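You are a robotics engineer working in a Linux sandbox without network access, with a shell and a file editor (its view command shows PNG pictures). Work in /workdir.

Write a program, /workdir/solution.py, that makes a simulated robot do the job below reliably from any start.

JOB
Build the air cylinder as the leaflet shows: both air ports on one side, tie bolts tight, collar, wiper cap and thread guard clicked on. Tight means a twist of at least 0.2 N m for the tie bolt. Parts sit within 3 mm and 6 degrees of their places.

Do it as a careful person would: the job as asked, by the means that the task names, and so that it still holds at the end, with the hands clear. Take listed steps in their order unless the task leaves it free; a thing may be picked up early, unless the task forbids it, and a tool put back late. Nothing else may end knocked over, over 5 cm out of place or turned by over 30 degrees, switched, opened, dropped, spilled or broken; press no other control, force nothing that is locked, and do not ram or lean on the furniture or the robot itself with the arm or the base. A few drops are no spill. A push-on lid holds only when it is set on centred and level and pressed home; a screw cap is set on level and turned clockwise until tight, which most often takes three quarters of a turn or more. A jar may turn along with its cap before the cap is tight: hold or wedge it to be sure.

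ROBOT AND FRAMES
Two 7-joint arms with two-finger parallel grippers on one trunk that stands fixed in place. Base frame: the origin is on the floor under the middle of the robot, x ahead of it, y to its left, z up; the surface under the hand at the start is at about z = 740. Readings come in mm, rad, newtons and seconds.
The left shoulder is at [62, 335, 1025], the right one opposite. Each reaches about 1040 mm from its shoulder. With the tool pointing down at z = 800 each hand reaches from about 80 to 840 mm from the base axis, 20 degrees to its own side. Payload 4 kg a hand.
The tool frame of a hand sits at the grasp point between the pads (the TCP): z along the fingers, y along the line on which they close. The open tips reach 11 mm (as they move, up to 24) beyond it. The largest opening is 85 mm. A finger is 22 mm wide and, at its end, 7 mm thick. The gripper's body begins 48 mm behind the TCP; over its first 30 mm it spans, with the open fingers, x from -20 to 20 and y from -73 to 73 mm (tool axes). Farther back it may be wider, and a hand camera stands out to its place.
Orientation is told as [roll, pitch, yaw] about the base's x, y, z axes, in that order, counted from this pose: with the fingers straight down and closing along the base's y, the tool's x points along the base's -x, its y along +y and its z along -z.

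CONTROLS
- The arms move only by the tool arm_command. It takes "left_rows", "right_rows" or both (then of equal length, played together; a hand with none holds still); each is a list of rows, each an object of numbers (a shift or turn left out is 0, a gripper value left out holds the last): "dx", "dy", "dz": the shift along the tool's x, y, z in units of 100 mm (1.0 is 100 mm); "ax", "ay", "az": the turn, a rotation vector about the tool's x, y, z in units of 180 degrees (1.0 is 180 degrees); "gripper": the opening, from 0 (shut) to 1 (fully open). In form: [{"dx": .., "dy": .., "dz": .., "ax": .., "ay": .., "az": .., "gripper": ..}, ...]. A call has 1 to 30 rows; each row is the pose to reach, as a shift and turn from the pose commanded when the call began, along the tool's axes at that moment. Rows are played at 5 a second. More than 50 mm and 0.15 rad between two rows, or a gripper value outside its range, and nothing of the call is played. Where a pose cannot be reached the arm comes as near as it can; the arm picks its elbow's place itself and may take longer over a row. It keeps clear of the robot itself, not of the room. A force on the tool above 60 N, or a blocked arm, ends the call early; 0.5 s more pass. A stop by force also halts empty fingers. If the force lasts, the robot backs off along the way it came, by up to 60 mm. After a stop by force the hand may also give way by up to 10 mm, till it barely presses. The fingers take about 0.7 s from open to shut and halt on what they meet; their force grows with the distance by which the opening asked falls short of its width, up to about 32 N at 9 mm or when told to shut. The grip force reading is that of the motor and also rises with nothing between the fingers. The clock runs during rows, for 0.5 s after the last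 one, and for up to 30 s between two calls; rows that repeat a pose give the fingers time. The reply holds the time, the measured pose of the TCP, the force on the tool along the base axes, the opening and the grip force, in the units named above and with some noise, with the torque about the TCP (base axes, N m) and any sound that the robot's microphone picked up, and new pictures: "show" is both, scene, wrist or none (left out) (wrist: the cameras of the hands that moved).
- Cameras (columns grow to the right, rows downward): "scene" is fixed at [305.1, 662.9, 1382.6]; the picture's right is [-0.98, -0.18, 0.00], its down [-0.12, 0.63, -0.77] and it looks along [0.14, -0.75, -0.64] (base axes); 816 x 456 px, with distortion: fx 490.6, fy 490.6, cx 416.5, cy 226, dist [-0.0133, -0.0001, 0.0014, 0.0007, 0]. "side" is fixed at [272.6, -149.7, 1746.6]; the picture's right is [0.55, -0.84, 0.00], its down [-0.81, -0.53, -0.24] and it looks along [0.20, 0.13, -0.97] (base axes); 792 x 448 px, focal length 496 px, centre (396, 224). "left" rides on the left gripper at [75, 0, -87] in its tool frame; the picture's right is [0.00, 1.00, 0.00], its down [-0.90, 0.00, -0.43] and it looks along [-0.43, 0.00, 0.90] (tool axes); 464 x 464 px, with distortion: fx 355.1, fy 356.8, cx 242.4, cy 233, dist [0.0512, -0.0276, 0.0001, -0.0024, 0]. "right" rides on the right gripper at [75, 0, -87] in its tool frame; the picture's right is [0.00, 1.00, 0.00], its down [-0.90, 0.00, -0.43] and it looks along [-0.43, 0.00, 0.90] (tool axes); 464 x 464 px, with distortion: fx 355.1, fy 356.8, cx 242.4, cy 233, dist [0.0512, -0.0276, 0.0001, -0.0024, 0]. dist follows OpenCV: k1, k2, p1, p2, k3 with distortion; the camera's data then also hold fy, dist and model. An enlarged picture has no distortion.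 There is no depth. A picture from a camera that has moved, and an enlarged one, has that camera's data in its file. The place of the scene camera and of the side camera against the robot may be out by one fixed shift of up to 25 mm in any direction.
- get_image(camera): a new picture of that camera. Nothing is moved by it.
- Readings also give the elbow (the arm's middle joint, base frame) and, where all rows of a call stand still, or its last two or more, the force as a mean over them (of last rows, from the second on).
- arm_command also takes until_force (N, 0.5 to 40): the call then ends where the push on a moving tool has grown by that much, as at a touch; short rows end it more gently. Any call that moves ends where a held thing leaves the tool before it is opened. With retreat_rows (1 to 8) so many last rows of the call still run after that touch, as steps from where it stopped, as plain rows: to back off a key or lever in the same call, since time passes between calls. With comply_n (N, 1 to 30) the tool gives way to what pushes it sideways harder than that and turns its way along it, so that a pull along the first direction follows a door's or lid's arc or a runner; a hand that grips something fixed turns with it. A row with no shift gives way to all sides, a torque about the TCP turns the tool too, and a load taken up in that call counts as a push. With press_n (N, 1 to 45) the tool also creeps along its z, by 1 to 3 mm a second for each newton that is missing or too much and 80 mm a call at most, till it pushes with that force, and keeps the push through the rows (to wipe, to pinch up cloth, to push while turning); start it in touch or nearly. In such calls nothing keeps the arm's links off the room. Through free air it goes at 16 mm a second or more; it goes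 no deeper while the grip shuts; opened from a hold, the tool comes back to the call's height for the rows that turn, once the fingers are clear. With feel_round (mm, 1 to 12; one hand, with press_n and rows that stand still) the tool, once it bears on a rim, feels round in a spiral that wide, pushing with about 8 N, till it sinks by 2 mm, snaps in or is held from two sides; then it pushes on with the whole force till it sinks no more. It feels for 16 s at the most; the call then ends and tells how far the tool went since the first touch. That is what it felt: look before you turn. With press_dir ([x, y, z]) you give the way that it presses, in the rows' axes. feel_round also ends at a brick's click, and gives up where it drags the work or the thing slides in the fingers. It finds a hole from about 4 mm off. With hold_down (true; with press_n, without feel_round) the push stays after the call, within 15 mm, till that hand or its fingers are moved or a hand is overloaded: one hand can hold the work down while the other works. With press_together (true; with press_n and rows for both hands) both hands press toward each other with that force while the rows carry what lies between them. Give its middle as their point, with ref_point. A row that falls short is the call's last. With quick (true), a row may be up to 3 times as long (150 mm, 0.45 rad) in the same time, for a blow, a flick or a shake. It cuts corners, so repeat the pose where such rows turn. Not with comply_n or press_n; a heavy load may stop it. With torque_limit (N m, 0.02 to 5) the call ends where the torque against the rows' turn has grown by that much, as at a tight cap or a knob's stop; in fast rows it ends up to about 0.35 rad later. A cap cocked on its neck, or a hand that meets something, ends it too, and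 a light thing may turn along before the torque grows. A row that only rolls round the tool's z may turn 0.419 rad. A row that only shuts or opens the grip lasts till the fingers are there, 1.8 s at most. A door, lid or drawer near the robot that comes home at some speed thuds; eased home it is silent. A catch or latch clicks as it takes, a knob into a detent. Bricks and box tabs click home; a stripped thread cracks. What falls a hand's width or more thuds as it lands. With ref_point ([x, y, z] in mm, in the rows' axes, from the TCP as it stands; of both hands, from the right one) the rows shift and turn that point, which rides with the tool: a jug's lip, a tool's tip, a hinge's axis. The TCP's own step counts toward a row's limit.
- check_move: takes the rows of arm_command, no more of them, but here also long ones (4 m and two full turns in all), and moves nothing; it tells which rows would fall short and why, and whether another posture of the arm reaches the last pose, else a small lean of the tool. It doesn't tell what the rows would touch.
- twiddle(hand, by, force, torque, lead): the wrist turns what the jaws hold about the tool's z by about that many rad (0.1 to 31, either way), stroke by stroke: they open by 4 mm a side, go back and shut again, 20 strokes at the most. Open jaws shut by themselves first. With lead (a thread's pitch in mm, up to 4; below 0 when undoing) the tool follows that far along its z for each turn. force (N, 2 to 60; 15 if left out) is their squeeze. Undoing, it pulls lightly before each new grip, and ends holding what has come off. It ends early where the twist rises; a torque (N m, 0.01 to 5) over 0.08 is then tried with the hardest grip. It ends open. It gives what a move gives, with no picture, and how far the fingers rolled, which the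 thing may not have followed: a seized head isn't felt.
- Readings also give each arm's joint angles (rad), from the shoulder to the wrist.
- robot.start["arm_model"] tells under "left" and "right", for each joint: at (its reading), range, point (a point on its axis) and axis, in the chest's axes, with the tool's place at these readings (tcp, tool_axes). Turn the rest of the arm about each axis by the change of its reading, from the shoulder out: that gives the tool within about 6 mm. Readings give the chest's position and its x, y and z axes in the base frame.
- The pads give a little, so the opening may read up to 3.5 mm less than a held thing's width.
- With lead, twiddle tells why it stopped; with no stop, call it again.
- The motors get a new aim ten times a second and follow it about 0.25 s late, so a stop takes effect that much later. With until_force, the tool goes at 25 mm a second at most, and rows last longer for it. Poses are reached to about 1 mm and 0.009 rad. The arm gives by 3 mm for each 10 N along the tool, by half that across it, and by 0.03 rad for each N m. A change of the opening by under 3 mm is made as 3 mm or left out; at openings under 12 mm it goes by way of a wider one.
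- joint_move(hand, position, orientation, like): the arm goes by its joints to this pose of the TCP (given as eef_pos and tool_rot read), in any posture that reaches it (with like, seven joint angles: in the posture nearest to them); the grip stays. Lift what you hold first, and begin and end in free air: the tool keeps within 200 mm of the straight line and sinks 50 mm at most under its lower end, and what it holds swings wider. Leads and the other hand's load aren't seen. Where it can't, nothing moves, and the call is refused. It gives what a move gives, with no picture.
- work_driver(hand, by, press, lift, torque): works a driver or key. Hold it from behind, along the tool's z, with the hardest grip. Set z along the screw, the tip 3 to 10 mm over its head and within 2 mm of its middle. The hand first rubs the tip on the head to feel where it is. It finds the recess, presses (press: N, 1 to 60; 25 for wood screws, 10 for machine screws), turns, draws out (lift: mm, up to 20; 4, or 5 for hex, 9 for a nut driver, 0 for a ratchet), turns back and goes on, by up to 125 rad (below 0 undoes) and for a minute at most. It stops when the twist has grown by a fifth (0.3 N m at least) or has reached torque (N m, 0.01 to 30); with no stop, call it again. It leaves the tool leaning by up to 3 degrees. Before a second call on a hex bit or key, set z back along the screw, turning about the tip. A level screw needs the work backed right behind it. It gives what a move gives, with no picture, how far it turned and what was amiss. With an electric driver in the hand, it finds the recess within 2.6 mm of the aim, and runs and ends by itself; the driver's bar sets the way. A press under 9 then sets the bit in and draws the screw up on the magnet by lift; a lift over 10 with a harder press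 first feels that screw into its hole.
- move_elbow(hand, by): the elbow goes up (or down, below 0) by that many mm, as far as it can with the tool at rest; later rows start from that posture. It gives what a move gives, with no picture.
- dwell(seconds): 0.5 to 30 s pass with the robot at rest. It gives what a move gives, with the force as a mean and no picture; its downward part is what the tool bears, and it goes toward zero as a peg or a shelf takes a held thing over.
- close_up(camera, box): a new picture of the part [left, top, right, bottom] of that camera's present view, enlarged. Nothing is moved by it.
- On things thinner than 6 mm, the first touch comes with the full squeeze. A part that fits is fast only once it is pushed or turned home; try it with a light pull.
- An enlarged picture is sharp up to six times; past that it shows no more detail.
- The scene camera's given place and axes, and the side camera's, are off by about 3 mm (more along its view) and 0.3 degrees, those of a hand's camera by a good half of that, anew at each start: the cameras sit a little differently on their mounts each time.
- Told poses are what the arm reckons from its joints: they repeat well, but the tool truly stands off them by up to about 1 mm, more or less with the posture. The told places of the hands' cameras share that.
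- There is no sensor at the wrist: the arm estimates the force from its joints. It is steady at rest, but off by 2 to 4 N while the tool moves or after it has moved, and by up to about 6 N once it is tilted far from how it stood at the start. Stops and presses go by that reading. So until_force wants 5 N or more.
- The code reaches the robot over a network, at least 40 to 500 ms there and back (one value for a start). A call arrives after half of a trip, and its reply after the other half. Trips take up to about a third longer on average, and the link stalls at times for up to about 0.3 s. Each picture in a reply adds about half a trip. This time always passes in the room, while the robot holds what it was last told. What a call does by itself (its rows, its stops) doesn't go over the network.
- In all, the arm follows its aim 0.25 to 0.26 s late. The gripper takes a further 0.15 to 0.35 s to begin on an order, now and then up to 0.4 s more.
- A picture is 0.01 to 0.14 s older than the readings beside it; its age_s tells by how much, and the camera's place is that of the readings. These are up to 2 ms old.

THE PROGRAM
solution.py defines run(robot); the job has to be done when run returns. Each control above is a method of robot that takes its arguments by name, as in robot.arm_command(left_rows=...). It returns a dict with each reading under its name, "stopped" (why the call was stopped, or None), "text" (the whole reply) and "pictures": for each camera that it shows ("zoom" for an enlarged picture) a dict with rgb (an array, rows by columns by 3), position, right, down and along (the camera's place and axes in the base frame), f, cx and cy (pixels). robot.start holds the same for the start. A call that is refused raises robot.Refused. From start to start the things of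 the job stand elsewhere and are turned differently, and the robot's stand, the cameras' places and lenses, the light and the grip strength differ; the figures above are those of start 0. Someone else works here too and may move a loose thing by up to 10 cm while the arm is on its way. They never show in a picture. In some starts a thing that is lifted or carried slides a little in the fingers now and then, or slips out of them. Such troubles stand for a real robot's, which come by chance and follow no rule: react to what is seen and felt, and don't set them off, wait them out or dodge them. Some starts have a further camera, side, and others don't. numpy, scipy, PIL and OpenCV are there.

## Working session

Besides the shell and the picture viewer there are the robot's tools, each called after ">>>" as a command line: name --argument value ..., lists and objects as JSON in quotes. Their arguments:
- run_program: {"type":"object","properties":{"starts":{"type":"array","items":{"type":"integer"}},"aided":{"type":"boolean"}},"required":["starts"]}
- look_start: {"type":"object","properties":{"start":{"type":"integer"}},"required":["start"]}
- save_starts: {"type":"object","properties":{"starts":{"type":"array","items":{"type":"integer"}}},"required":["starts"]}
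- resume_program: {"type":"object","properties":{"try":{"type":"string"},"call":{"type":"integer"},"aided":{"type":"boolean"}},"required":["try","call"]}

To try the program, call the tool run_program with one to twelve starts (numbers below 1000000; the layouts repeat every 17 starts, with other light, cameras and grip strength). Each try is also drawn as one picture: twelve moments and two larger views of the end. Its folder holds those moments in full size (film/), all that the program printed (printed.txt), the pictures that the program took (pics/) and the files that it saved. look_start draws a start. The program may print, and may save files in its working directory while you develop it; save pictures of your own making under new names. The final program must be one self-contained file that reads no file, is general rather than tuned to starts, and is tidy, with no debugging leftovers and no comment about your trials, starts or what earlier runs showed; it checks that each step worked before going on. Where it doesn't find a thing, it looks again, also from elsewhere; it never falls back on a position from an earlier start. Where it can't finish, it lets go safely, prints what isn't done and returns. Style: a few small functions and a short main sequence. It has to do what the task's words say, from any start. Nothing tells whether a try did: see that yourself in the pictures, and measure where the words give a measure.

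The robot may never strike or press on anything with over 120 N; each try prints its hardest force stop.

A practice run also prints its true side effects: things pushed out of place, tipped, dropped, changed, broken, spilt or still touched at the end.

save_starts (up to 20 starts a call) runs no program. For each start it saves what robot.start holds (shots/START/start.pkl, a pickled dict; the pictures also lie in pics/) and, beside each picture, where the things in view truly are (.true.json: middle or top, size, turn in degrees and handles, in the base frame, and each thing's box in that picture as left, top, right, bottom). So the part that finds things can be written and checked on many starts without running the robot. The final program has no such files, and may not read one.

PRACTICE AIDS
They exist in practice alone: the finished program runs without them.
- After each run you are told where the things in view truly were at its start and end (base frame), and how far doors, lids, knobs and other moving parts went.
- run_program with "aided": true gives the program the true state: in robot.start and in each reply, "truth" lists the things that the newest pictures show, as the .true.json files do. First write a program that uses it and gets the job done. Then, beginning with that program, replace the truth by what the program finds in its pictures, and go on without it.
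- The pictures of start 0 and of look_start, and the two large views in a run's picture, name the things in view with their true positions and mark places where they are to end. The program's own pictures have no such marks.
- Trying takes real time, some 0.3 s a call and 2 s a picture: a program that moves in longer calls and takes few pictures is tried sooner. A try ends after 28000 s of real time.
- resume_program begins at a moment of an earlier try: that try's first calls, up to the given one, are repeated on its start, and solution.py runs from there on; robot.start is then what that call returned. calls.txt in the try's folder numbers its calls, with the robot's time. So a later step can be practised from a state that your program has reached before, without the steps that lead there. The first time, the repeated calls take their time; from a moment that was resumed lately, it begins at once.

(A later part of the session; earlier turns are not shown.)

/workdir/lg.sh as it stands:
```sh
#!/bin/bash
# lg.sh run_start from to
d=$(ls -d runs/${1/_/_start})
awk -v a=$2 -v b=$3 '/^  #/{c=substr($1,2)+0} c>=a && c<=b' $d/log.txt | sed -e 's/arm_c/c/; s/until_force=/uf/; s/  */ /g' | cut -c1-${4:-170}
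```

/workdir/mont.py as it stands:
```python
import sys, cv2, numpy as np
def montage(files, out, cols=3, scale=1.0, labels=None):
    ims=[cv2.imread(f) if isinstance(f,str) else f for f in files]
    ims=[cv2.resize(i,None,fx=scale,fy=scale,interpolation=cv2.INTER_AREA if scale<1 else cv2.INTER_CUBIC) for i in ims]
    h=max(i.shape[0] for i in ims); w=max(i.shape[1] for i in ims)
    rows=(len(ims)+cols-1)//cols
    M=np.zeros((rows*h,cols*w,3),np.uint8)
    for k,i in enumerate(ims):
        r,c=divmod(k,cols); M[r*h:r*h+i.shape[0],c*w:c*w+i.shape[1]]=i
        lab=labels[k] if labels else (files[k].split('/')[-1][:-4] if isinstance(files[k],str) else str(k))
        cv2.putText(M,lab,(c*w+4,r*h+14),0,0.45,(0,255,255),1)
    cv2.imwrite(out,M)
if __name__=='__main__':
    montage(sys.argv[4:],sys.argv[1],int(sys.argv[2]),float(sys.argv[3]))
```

>>> run_program --starts '[34,35,36,37]'

```text
start 34: the program ran to its end; ended at 579 s after 226 calls; force stops 0; side effects: cyl guide is still touched; picture: runs/032_start34/film.png
truly, at the start (base frame, mm): cylinder base middle [439.0, 129.0, 762.0], turned -89.0 degrees; barrel seal middle [565.0, -40.0, 755.0], turned -90.0 degrees; bumper ring middle [342.0, 76.0, 744.0], turned -72.0 degrees; piston rod middle [309.0, -172.0, 828.0], turned -171.0 degrees; piston seal middle [372.0, -254.0, 744.0], turned -135.0 degrees; guide ring middle [477.0, -140.0, 745.0], turned -15.0 degrees; magnet ring middle [317.0, 264.0, 744.0], turned 68.0 degrees; piston seal middle [393.0, -172.0, 744.0], turned 82.0 degrees; piston disc middle [365.0, -69.0, 744.0], turned -164.0 degrees; cylinder barrel middle [508.0, 306.0, 788.0], turned 102.0 degrees; stepped seal middle [560.0, 150.0, 745.0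], turned 162.0 degrees; cylinder head middle [414.0, -362.0, 759.0], turned 96.0 degrees; guide bush middle [652.0, -257.0, 753.0], turned 63.0 degrees; tie bolt middle [566.0, -111.0, 826.0], turned -90.0 degrees; tie bolt middle [566.0, -167.0, 826.0], turned -90.0 degrees; tie bolt middle [566.0, -223.0, 826.0], turned -90.0 degrees
truly, at the end (base frame, mm): cylinder base middle [439.0, 129.0, 762.0], turned -89.0 degrees; barrel seal middle [448.0, 129.0, 776.0], turned 106.0 degrees; bumper ring middle [448.0, 129.0, 784.0], turned -37.0 degrees; piston rod middle [447.0, 128.0, 852.0], turned -51.0 degrees; piston seal middle [372.0, -254.0, 744.0], turned -135.0 degrees; guide ring middle [477.0, -141.0, 1004.0], turned -15.0 degrees; magnet ring middle [317.0, 264.0, 744.0], turned 68.0 degrees; piston seal middle [447.0, 128.0, 798.0], turned -112.0 degrees; piston disc middle [365.0, -69.0, 744.0], turned -164.0 degrees; cylinder barrel middle [508.0, 306.0, 788.0], turned 102.0 degrees; stepped seal middle [560.0, 150.0, 745.0], turned 162.0 degrees; cylinder head middle [414.0, -362.0, 759.0], turned 96.0 degrees; guide bush middle [652.0, -257.0, 753.0], turned 63.0 degrees; tie bolt middle [566.0, -111.0, 826.0], turned -90.0 degrees; tie bolt middle [566.0, -167.0, 826.0], turned -90.0 degrees; tie bolt middle [566.0, -223.0, 826.0], turned -90.0 degrees
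[4#143] Trouble: it found no way there; nothing moved
[5#220] Trouble: it found no way there; nothing moved
[5#221] Trouble: it found no way there; nothing moved
[5#222] Trouble: it found no way there; nothing moved
[5#223] Trouble: it found no way there; nothing moved
[5#224] Trouble: it found no way there; nothing moved
[5#225] Trouble: it found no way there; nothing moved
[5#225] Not done: mount the guide ring; mount the magnet ring; mount the piston seal; mount the pi
[5#226] The hands could not be parked: it found no way there; nothing moved
t 576.8 real 230 calls 226

start 35: the program ran to its end; ended at 1679 s after 687 calls; force stops 0; side effects: none; picture: runs/032_start35/film.png
truly, at the start (base frame, mm): cylinder base middle [443.0, 56.0, 762.0], turned -93.0 degrees; barrel seal middle [565.0, -40.0, 755.0], turned -90.0 degrees; bumper ring middle [445.0, 288.0, 744.0], turned -57.0 degrees; piston rod middle [734.0, -277.0, 828.0], turned 149.0 degrees; piston seal middle [304.0, -208.0, 744.0], turned -150.0 degrees; guide ring middle [454.0, -122.0, 745.0], turned -133.0 degrees; magnet ring middle [427.0, 171.0, 744.0], turned 165.0 degrees; piston seal middle [316.0, -46.0, 744.0], turned 158.0 degrees; piston disc middle [347.0, 59.0, 744.0], turned -172.0 degrees; cylinder barrel middle [588.0, 57.0, 788.0], turned -100.0 degrees; stepped seal middle [585.0, 157.0, 745.0], turned -107.0 degrees; cylinder head middle [421.0, -221.0, 759.0], turned -81.0 degrees; guide bush middle [489.0, -336.0, 753.0], turned -67.0 degrees; tie bolt middle [566.0, -111.0, 826.0], turned -90.0 degrees; tie bolt middle [566.0, -167.0, 826.0], turned -90.0 degrees; tie bolt middle [566.0, -223.0, 826.0], turned -90.0 degrees
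truly, at the end (base frame, mm): cylinder base middle [443.0, 56.0, 762.0], turned -93.0 degrees; barrel seal middle [451.0, 56.0, 776.0], turned -120.0 degrees; bumper ring middle [451.0, 55.0, 784.0], turned -61.0 degrees; piston rod middle [311.0, -2.0, 766.0], turned -34.0 degrees; piston seal middle [327.0, 19.0, 767.0], turned 143.0 degrees; guide ring middle [337.0, 33.0, 767.0], turned 143.0 degrees; magnet ring middle [332.0, 26.0, 766.0], turned -36.0 degrees; piston seal middle [343.0, 41.0, 767.0], turned 141.0 degrees; piston disc middle [321.0, 12.0, 767.0], turned 143.0 degrees; cylinder barrel middle [337.0, 33.0, 768.0], turned 143.0 degrees; stepped seal middle [309.0, -14.0, 767.0], turned 116.0 degrees; cylinder head middle [417.0, -290.0, 759.0], turned -80.0 degrees; guide bush middle [489.0, -336.0, 753.0], turned -67.0 degrees; tie bolt middle [566.0, -111.0, 826.0], turned -90.0 degrees; tie bolt middle [566.0, -167.0, 826.0], turned -90.0 degrees; tie bolt middle [566.0, -223.0, 826.0], turned -90.0 degrees
[1#80] Trouble: the left hand falls short of its goal
[5#246] Trouble: it found no way there; nothing moved
[5#248] Trouble: the guide ring slipped out of the fingers
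[5#291] Trouble: it found no way there; nothing moved
[6#364] Trouble: the magnet ring slipped out of the fingers
[11#553] Trouble: the stepped seal is not seen in the fingers
[11#555] Trouble: the stepped seal slipped out of the fingers
[11#587] Trouble: the stepped seal is not found
[11#621] Trouble: the stepped seal is not found
[11#653] Trouble: the stepped seal is not found
[11#685] Trouble: the stepped seal is not found
[11#685] Not done: mount the stepped seal; mount the head; set in tie bolt 1; set in tie bolt 2; se
t 1678.7 real 661 calls 687

start 36: the program ran to its end; ended at 573 s after 247 calls; force stops 0; side effects: cyl lip1 is still touched; picture: runs/032_start36/film.png
truly, at the start (base frame, mm): cylinder base middle [531.0, 83.0, 762.0], turned -109.0 degrees; barrel seal middle [665.0, -40.0, 755.0], turned -90.0 degrees; bumper ring middle [424.0, 78.0, 744.0], turned -5.0 degrees; piston rod middle [862.0, -194.0, 828.0], turned -151.0 degrees; piston seal middle [414.0, 154.0, 744.0], turned 84.0 degrees; guide ring middle [428.0, -404.0, 745.0], turned -128.0 degrees; magnet ring middle [645.0, 109.0, 744.0], turned 115.0 degrees; piston seal middle [507.0, -51.0, 744.0], turned -41.0 degrees; piston disc middle [500.0, -147.0, 744.0], turned -54.0 degrees; cylinder barrel middle [631.0, 280.0, 788.0], turned 140.0 degrees; stepped seal middle [459.0, 284.0, 745.0], turned -76.0 degrees; cylinder head middle [509.0, -296.0, 759.0], turned -4.0 degrees; guide bush middle [726.0, -103.0, 753.0], turned 1.0 degrees; tie bolt middle [666.0, -111.0, 826.0], turned -90.0 degrees; tie bolt middle [666.0, -167.0, 826.0], turned -90.0 degrees; tie bolt middle [666.0, -223.0, 826.0], turned -90.0 degrees
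truly, at the end (base frame, mm): cylinder base middle [531.0, 83.0, 762.0], turned -109.0 degrees; barrel seal middle [538.0, 81.0, 776.0], turned -154.0 degrees; bumper ring middle [539.0, 81.0, 784.0], turned 37.0 degrees; piston rod middle [538.0, 81.0, 852.0], turned -95.0 degrees; piston seal middle [414.0, 154.0, 744.0], turned 84.0 degrees; guide ring middle [428.0, -404.0, 745.0], turned -128.0 degrees; magnet ring middle [645.0, 109.0, 744.0], turned 115.0 degrees; piston seal middle [508.0, -51.0, 1005.0], turned -41.0 degrees; piston disc middle [500.0, -147.0, 744.0], turned -54.0 degrees; cylinder barrel middle [631.0, 280.0, 788.0], turned 140.0 degrees; stepped seal middle [459.0, 284.0, 745.0], turned -76.0 degrees; cylinder head middle [509.0, -296.0, 759.0], turned -4.0 degrees; guide bush middle [726.0, -103.0, 753.0], turned 1.0 degrees; tie bolt middle [666.0, -111.0, 826.0], turned -90.0 degrees; tie bolt middle [666.0, -167.0, 826.0], turned -90.0 degrees; tie bolt middle [666.0, -223.0, 826.0], turned -90.0 degrees
[1#70] Trouble: the right hand falls short of its goal
[1#116] Trouble: the right hand falls short of its goal
[4#241] Trouble: it found no way there; nothing moved
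[4#242] Trouble: it found no way there; nothing moved
[4#243] Trouble: it found no way there; nothing moved
[4#244] Trouble: it found no way there; nothing moved
[4#245] Trouble: it found no way there; nothing moved
[4#246] Trouble: it found no way there; nothing moved
[4#246] Not done: mount the piston seal; mount the guide ring; mount the magnet ring; mount the pi
[4#247] The hands could not be parked: it found no way there; nothing moved
t 571.5 real 228 calls 247

start 37: the program ran to its end; ended at 814 s after 311 calls; force stops 0; side effects: none; picture: runs/032_start37/film.png
truly, at the start (base frame, mm): cylinder base middle [509.0, 16.0, 762.0], turned -95.0 degrees; barrel seal middle [665.0, -140.0, 755.0], turned -90.0 degrees; bumper ring middle [592.0, 229.0, 744.0], turned 113.0 degrees; piston rod middle [497.0, -223.0, 828.0], turned -165.0 degrees; piston seal middle [465.0, -128.0, 744.0], turned -31.0 degrees; guide ring middle [515.0, -511.0, 745.0], turned -19.0 degrees; magnet ring middle [478.0, 186.0, 744.0], turned -40.0 degrees; piston seal middle [451.0, -416.0, 744.0], turned 68.0 degrees; piston disc middle [715.0, -45.0, 744.0], turned 91.0 degrees; cylinder barrel middle [403.0, 89.0, 788.0], turned 1.0 degrees; stepped seal middle [621.0, 69.0, 745.0], turned -179.0 degrees; cylinder head middle [801.0, -452.0, 759.0], turned -57.0 degrees; guide bush middle [604.0, -171.0, 753.0], turned -90.0 degrees; tie bolt middle [666.0, -211.0, 826.0], turned -90.0 degrees; tie bolt middle [666.0, -267.0, 826.0], turned -90.0 degrees; tie bolt middle [666.0, -323.0, 826.0], turned -90.0 degrees
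truly, at the end (base frame, mm): cylinder base middle [509.0, 16.0, 762.0], turned -95.0 degrees; barrel seal middle [517.0, 16.0, 776.0], turned -140.0 degrees; bumper ring middle [842.0, -412.0, 759.0], turned 140.0 degrees; piston rod middle [497.0, -223.0, 828.0], turned -165.0 degrees; piston seal middle [465.0, -128.0, 744.0], turned -31.0 degrees; guide ring middle [515.0, -511.0, 745.0], turned -19.0 degrees; magnet ring middle [478.0, 186.0, 744.0], turned -40.0 degrees; piston seal middle [451.0, -416.0, 744.0], turned 68.0 degrees; piston disc middle [715.0, -45.0, 744.0], turned 91.0 degrees; cylinder barrel middle [403.0, 89.0, 788.0], turned 1.0 degrees; stepped seal middle [621.0, 69.0, 745.0], turned -179.0 degrees; cylinder head middle [801.0, -452.0, 759.0], turned -57.0 degrees; guide bush middle [604.0, -171.0, 753.0], turned -90.0 degrees; tie bolt middle [666.0, -211.0, 826.0], turned -90.0 degrees; tie bolt middle [666.0, -267.0, 826.0], turned -90.0 degrees; tie bolt middle [666.0, -323.0, 826.0], turned -90.0 degrees
[2#124] Trouble: the bumper ring is not home
[2#166] Trouble: the bumper ring is not home
[2#212] Trouble: the bumper ring is not seen on the cylinder
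[2#244] Trouble: the bumper ring is not found
[2#276] Trouble: the bumper ring is not found
[2#308] Trouble: the bumper ring is not found
[2#308] Not done: mount the bumper ring; mount the piston rod; mount the piston seal; mount the gu
t 814.3 real 333 calls 311
```

```bash
cd /workdir && ./lg.sh 032_34 138 145; ./lg.sh 032_34 216 220; echo; ./lg.sh 032_36 66 70; ./lg.sh 032_35 76 80; echo; ./lg.sh 032_35 242 249;  ./lg.sh 032_35 356 364; grep -h "judged\|<< inspect" runs/032_start35/log.txt | paste - - | cut -c1-170
```

```text
 #138 c r t371.9 n4 p[398.8, -162.6, 765.4] F[0.0, -0.1, -1.6] w48.1
 #139 c r t373.9 n6 p[398.5, -162.7, 784.7] F[0.2, -1.2, -2.8] w48.1
 #140 c r t375.4 n4 p[398.2, -163.2, 814.9] F[0.9, 0.8, -2.2] w48.1
>> put goal [447.04 127.91 793. ] entry 940
 #141 c r t377.4 n6 p[398.6, -163.3, 985.1] F[0.3, -0.5, -4.0] w48.1
 #142 c r t378.7 n3 p[398.6, -163.1, 1025.3] F[-1.0, 1.1, -2.3] w48.1
 #143 joint_move REFUSED it found no way there; nothing moved
!! Trouble: it found no way there; nothing moved
>> put_down 
 #144 joint r t383.5 n0 p[328.5, 30.3, 985.0] F[1.1, -0.5, 1.5] w48.1
 #145 c r t392.2 n6 uf12 p[328.4, 30.5, 789.8] F[-0.1, -0.1, -0.1] w48.1
 #216 c r t572.1 n6 p[469.7, -136.7, 785.2] F[0.9, -0.1, -3.3] w48.4
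 #217 c r t573.7 n4 p[469.5, -137.0, 815.4] F[1.9, 0.3, -3.1] w48.4
>> put goal [446.86 128.01 802. ] entry 940
 #218 c r t575.7 n6 p[469.8, -136.9, 985.9] F[2.6, -0.6, -5.1] w48.4
 #219 c r t576.8 n2 p[469.3, -136.8, 1025.1] F[0.7, 0.6, -3.8] w48.4
 #220 joint_move REFUSED it found no way there; nothing moved
!! Trouble: it found no way there; nothing moved
>> put_down 

 #66 c r t178.4 n2 p[665.2, -39.7, 818.3] F[0.8, 0.1, 0.9] w26.4
 #67 c r t181.6 n13 uf6 p[665.0, -39.9, 776.5] F[-0.3, -0.3, 5.7] w26.4
 #68 c r t182.6 n2 uf6 p[665.0, -40.0, 776.5] F[-1.1, -1.1, 9.4] w26.8
 #69 c r t183.6 n2 uf6 p[665.3, -39.9, 776.4] F[-2.0, -0.4, 12.4] w26.8
 #70 c r t184.7 n2 uf6 p[665.4, -40.0, 776.4] F[-5.1, -2.1, 16.4] w26.8
!! Trouble: the right hand falls short of its goal
>> survey 
 #76 c l t214.8 n2 p[450.6, 55.7, 813.3] F[1.3, 0.5, 0.9] w34.8
 #77 c l t216.8 n6 uf6 p[451.0, 55.1, 802.7] F[-0.9, 1.8, 4.8] w35.2
 #78 c l t218.0 n2 uf6 p[450.9, 54.8, 802.6] F[-0.5, 2.0, 10.2] w35.6
 #79 c l t219.1 n2 uf6 p[451.0, 54.9, 802.5] F[-1.5, 2.5, 14.5] w35.6
 #80 c l t220.3 n2 uf6 p[451.0, 55.1, 802.5] F[-2.1, 2.2, 18.1] w36.0
!! Trouble: the left hand falls short of its goal
>> put_down 

 #242 c r t627.9 n6 p[445.5, -113.8, 784.5] F[-0.5, -1.7, 0.4] w48.0
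 #243 c r t629.5 n4 p[444.9, -113.4, 814.5] F[0.1, -1.9, -0.5] w48.0
>> put goal [450.77 57.66 802. ] entry 940
 #244 c r t631.4 n6 p[445.2, -114.2, 985.2] F[-1.2, -0.8, 0.4] w48.0
 #245 c r t632.9 n3 p[444.8, -114.0, 1025.3] F[-0.5, -0.9, 0.7] w48.0
 #246 joint_move REFUSED it found no way there; nothing moved
!! Trouble: it found no way there; nothing moved
>> put_down 
 #247 joint r t636.5 n0 p[373.8, -179.6, 957.8] F[-0.7, -1.9, 1.1] w26.8 STOP stopped (right hand): the held thing left the tool; the commanded pose HEARD thud
 #248 joint r t641.4 n0 p[339.3, -76.0, 985.1] F[0.1, -1.4, -1.4] w0.0
!! Trouble: the guide ring slipped out of the fingers
>> survey 
 #249 joint r t644.9 n0 p[239.9, -330.0, 1120.4] F[0.3, 0.0, -0.6] w0.0
 #356 c r t890.8 n2 uf12 p[239.6, -329.9, 1119.6] F[1.4, 1.1, 0.5] w85.2
 #357 joint l t894.0 n0 p[430.9, 180.4, 974.7] F[-0.8, 0.1, 0.1] w85.2
 #358 c l t901.4 n6 uf12 p[430.2, 179.9, 814.9] F[0.6, -0.9, 0.4] w61.2
 #359 close_up left
 fit magnet ring [426.93 171.01 739.98] moved [ 1.81 0.11 -0.02] rot [ 0. -0. 0.] score 0.47 col 1.00 vis 1.00
 #360 c l t903.0 n2 p[431.8, 180.3, 804.5] F[-0.5, 0.2, 0.1] w61.2
 #361 c l t906.1 n12 uf6 p[432.1, 180.0, 764.8] F[0.6, -0.8, -0.7] w61.2
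 #362 c l t908.3 n4 p[432.2, 180.1, 765.2] F[0.8, -0.8, -0.4] w46.0
 #363 c l t910.0 n6 p[432.5, 180.0, 785.1] F[-0.2, 0.1, -1.1] w35.2 STOP stopped in row 6 (left hand): the held thing left the tool; the comman
 #364 c l t911.2 n2 p[432.5, 179.9, 784.8] F[-0.2, 0.1, -1.1] w0.0
!! Trouble: the magnet ring slipped out of the fingers
>> survey 
<< inspect None	   judged 0.02 dz -3.0 col 0.09 vis 0.57
<< inspect (array([-0.27, -0.89,  1.43]), array([-0.2, -0.4,  0.1]))	   judged 0.50 dz 1.5 col 0.76 vis 0.77
<< inspect (array([-0.06,  1.97,  3.99]), array([  -8.7,    3.5, -133.7]))	   judged 0.28 dz 4.0 col 0.54 vis 1.00
<< inspect (array([ 0.63,  0.42, -0.34]), array([-0. , -0.2,  0. ]))	   judged 0.28 dz 0.0 col 0.43 vis 1.00
<< inspect (array([-0.09, -0.52,  1.41]), array([-0.4, -0.4, -0.2]))	   judged 0.40 dz 1.5 col 0.75 vis 0.78
<< inspect (array([-0.  , -0.18,  1.97]), array([-0.3, -0.4, -0.2]))	   judged 0.32 dz 1.5 col 0.72 vis 0.70
<< inspect None	   judged 0.12 dz 31.0 col 0.72 vis 0.65
<< inspect None	   judged 0.11 dz 31.0 col 0.73 vis 0.64
<< inspect (array([-0.43, -0.94,  2.48]), array([ 0.1, -0.3, -0.2]))	   judged 0.50 dz 1.5 col 0.93 vis 0.67
<< inspect None	   judged 0.10 dz 1.0 col 0.41 vis 0.75
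<< inspect (array([-0.59,  1.14,  1.77]), array([-0.1,  0.1,  0.4]))	   judged 0.40 dz 1.5 col 0.93 vis 0.68
<< inspect (array([-0.53, -1.2 ,  1.42]), array([-0.3, -0.4,  0.1]))	   judged 0.39 dz 0.0 col 0.77 vis 0.87
<< inspect (array([-0.44, -0.05,  1.35]), array([ 0.1, -0.4,  0. ]))	   judged 0.51 dz 1.5 col 0.82 vis 0.71
<< inspect (array([-0.53, -0.1 ,  1.15]), array([ 1. , -0.4, -0.2]))	   judged 0.34 dz 1.5 col 0.67 vis 0.67
<< inspect (array([ 1.24, -0.06, -0.11]), array([ 0.1, -1.8,  0. ]))	   judged 0.45 dz 0.0 col 0.96 vis 0.71
<< inspect (array([-0.35, -0.57,  0.34]), array([-0.2,  0.7, -1.2]))	   judged 0.65 dz 1.5 col 0.99 vis 0.92
<< inspect None	   judged 0.01 dz 7.0 col 0.07 vis 0.87
<< inspect None	   judged 0.01 dz 4.0 col 0.07 vis 0.87
<< inspect None	   judged 0.01 dz 1.0 col 0.07 vis 0.88
<< inspect None	   judged 0.01 dz 1.0 col 0.07 vis 0.87
```

```bash
cd /workdir && ./lg.sh 032_35 536 556; echo; ./lg.sh 032_37 96 124 130| grep -v "joint\|base"
```

```text
 #536 joint l t1330.5 n0 p[584.7, 156.2, 970.8] F[1.5, 0.2, 0.7] w85.2
 #537 c l t1337.6 n5 uf12 p[584.5, 156.1, 816.1] F[1.4, 1.1, 1.1] w71.2
 #538 close_up left
 fit stepped seal [584.96 156.03 739.91] moved [ 0.56 0.08 -0.09] rot [-0. -0. -0.] score 0.59 col 0.99 vis 1.00
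 #539 c l t1339.3 n2 p[585.2, 155.9, 805.7] F[1.9, 1.2, 0.6] w71.2
 #540 c l t1342.5 n12 uf6 p[584.8, 156.1, 765.9] F[0.9, 0.3, -0.1] w71.2
 #541 c l t1344.8 n4 p[585.6, 155.8, 767.9] F[2.5, 1.2, 4.0] w26.4
 #542 c l t1346.8 n6 p[584.7, 156.2, 785.8] F[2.2, 1.1, -0.8] w26.4
 #543 c l t1348.4 n4 p[585.3, 156.2, 815.7] F[2.3, 0.3, -0.4] w26.4
>> put goal [449.95 54.61 868. ] entry 940
 #544 c l t1350.3 n6 p[584.5, 156.3, 988.4] F[2.4, 1.2, -0.2] w26.4
 #545 joint l t1358.8 n0 p[449.5, 55.2, 988.0] F[2.5, 0.2, -0.2] w26.0
 #546 c l t1360.0 n2 uf12 p[449.6, 55.0, 980.3] F[2.4, 0.7, 0.2] w26.0
>> measure_load 
 #547 close_up left
 fit stepped seal [448.98 55.38 952.14] moved [-0.94 0.92 -0.17] rot [ 1.9 0.2 150.9] score 0.59 col 0.93 vis 0.89
<< load [-0.58 -0.27 28.16] world tilt [ 2.4 0.1 130.7]
 #548 close_up left
 fit base [450.78 54.69 740. ] moved [ 0.83 0.08 -0. ] rot [ 0. -0. 177.6] score 0.77 col 0.81 vis 0.28
 #549 c l t1362.2 n2 p[450.7, 55.6, 973.7] F[1.2, -0.2, 1.0] w26.0
 #550 c l t1364.1 n25 uf6 p[450.8, 55.6, 955.8] F[2.1, 0.2, 0.6] w17.9 STOP stopped in row 7 (left hand): the held thing left the tool; the comman
 #551 c l t1365.5 n20 uf6 p[450.8, 55.6, 954.6] F[2.2, 0.8, 0.6] w18.9 STOP stopped in row 3 (left hand): the force on the tool changed by as much
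 #552 c l t1367.3 n5 p[450.2, 55.9, 978.9] F[1.6, 0.8, -5.2] w18.9
>> measure_load 
 #553 close_up left
 fit stepped seal [454.18 51.99 962.27] moved [ 4.45 -3.2 11.53] rot [ -6.4 -10.2 162.8] score 0.13 col 0.63 vis 0.76
!! Trouble: the stepped seal is not seen in the fingers
>> put_down 
 #554 c l t1369.2 n2 p[450.1, 56.1, 986.5] F[1.8, 1.0, -4.9] w18.9
 #555 joint l t1374.5 n0 p[311.1, -7.3, 988.7] F[2.5, 0.7, -0.4] w0.0 HEARD thud
!! Trouble: the stepped seal slipped out of the fingers
>> survey 
 #556 joint l t1378.1 n0 p[239.6, 329.9, 1119.7] F[2.1, -0.5, -0.3] w0.0

 #96 c l t271.3 n6 p[591.5, 229.4, 986.6] F[0.3, 1.0, -1.1] w30.3
 #98 c l t287.3 n6 uf12 p[515.6, 18.5, 822.6] F[0.5, 1.5, -1.0] w30.3
>> measure_load 
 #99 close_up left
 fit bumper ring [514.19 18.96 795.22] moved [-1.97 0.5 -1.76] rot [ 0.3 1. 137.5] score 0.62 col 0.70 vis 0.90
<< load [-1.45 -0.29 27.38] world tilt [ 0.3 1. 130.3]
 #100 close_up left
 #101 c l t289.1 n2 p[517.4, 18.2, 818.5] F[1.1, 0.9, -0.6] w30.3
 #102 c l t290.3 n3 uf6 p[517.6, 18.0, 814.1] F[1.4, 0.8, -0.1] w30.3
 #103 c l t292.4 n4 p[517.6, 18.0, 814.0] F[1.4, 0.9, 0.1] w54.0
 #104 c l t294.0 n5 p[517.7, 18.0, 838.6] F[0.8, 1.4, -0.9] w54.0
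>> inspect 
 #105 c l t295.9 n5 p[516.7, 17.7, 971.4] F[1.0, 0.5, 0.2] w54.0
 #107 c l t307.8 n4 uf12 p[472.5, 6.5, 890.4] F[0.8, 1.3, 0.8] w84.9
 #108 close_up left
 #109 close_up left
 fit bumper ring [516.91 17.42 784.06] moved [ 0.4 -0.21 0.06] rot [-9. 3.2 44. ] score 0.70 col 0.52 vis 1.00
<< inspect (array([-0. , 2.39, 4.06]), array([ -9. , 3.2, -131. ]))
 judged 0.29 dz 4.0 col 0.53 vis 1.00
>> press_home 
 #110 c l t312.0 n4 p[472.9, 6.6, 973.7] F[1.1, 2.7, -0.5] w84.9
 #112 c l t325.4 n5 uf12 p[516.8, 14.7, 836.2] F[-0.1, 0.1, 1.1] w38.4
 #113 c l t327.3 n4 p[516.8, 14.7, 836.3] F[0.0, 0.2, 1.2] w27.3
 #114 c l t330.0 n11 uf6 p[516.5, 13.3, 815.9] F[1.4, -0.3, 1.4] w27.6 STOP stopped in row 11 (left hand): the force on the tool c
 #115 c l t332.5 n9 press_n=25 p[517.2, 12.7, 812.0] F[-4.1, 2.6, 25.3] w28.8
 #116 c l t333.7 n3 p[516.8, 13.2, 812.8] F[2.4, -0.8, 2.0] w27.6
 #117 c l t334.6 n3 p[517.0, 12.9, 824.7] F[2.0, -0.1, -1.3] w27.3 STOP stopped in row 2 (left hand): the held thing left the tool
 #118 c l t335.6 n2 p[517.4, 13.0, 827.2] F[1.8, -0.2, -0.9] w27.3
 #119 c l t337.5 n4 p[517.4, 13.0, 827.1] F[1.8, -0.3, -0.8] w38.4
>> inspect 
 #120 c l t339.4 n5 p[517.4, 12.5, 971.4] F[1.1, 1.2, -1.3] w38.4
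 #122 c l t350.9 n4 uf12 p[473.4, 3.1, 890.4] F[1.6, 0.6, 1.5] w85.2
 #123 close_up left
 #124 close_up left
 fit bumper ring [516.29 18.8 784.97] moved [ 1.79 0.86 -2.03] rot [-9.9 2. 44.9] score 0.71 col 0.51 vis 1.00
<< inspect (array([-0.71, 3.46, 4.97]), array([ -9.9, 2. , -130. ]))
 judged 0.25 dz 7.0 col 0.57 vis 1.00
!! Trouble: the bumper ring is not home
>> survey 
```

```bash
cd /workdir && for r in 030_35 030_36 032_34 032_35 032_36 032_37; do awk '/step 2 /{f=1} /step 3 /{f=0} f' runs/${r/_/_start}/log.txt | grep -A1 -E "measure_load|<< load|<< inspect" | grep -E "close_up|<< load|<< insp" | head -4 | tr '\n' ' ' | cut -c1-260; echo; done; python3 sf.py 032_37:99 032_37:109 032_37:124
```

```text
  #95 close_up left << load [ 5.7   0.07 25.25] world tilt [ 0.2  0.1 -2.4]   #96 close_up left << inspect (array([-0.13, -0.01,  0.22]), array([-0.1,  0.4, -0. ])) 

  #147 close_up right << load [-0.79  0.72 25.37] world tilt [-0.1 -0.3 41. ]   #148 close_up right << inspect (array([ 0.  , -0.18, -0.43]), array([ 0. , -0.2,  0.1])) 

  #96 close_up left << load [ 4.51  0.06 27.58] world tilt [ 0.2  1.2 30.4]   #97 close_up left << inspect (array([ 0.51,  0.15, -0.08]), array([-0.1, -0.3,  0. ])) 

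  #158 close_up left << load [ 5.58  0.42 26.25] world tilt [-0.1  0.3 -2.1]   #159 close_up left << inspect (array([-0.06,  1.97,  3.99]), array([  -8.7,    3.5, -133.7])) 

  #192 close_up right << load [-0.01  0.61 24.8 ] world tilt [-0.2 -0.3 40.6]   #193 close_up right << inspect (array([-0.11, -0.17, -0.22]), array([ 0.1, -0.2,  0. ])) 

  #99 close_up left << load [-1.45 -0.29 27.38] world tilt [  0.3   1.  130.3]   #100 close_up left << inspect (array([-0.  ,  2.39,  4.06]), array([  -9. ,    3.2, -131. ])) 

3
```

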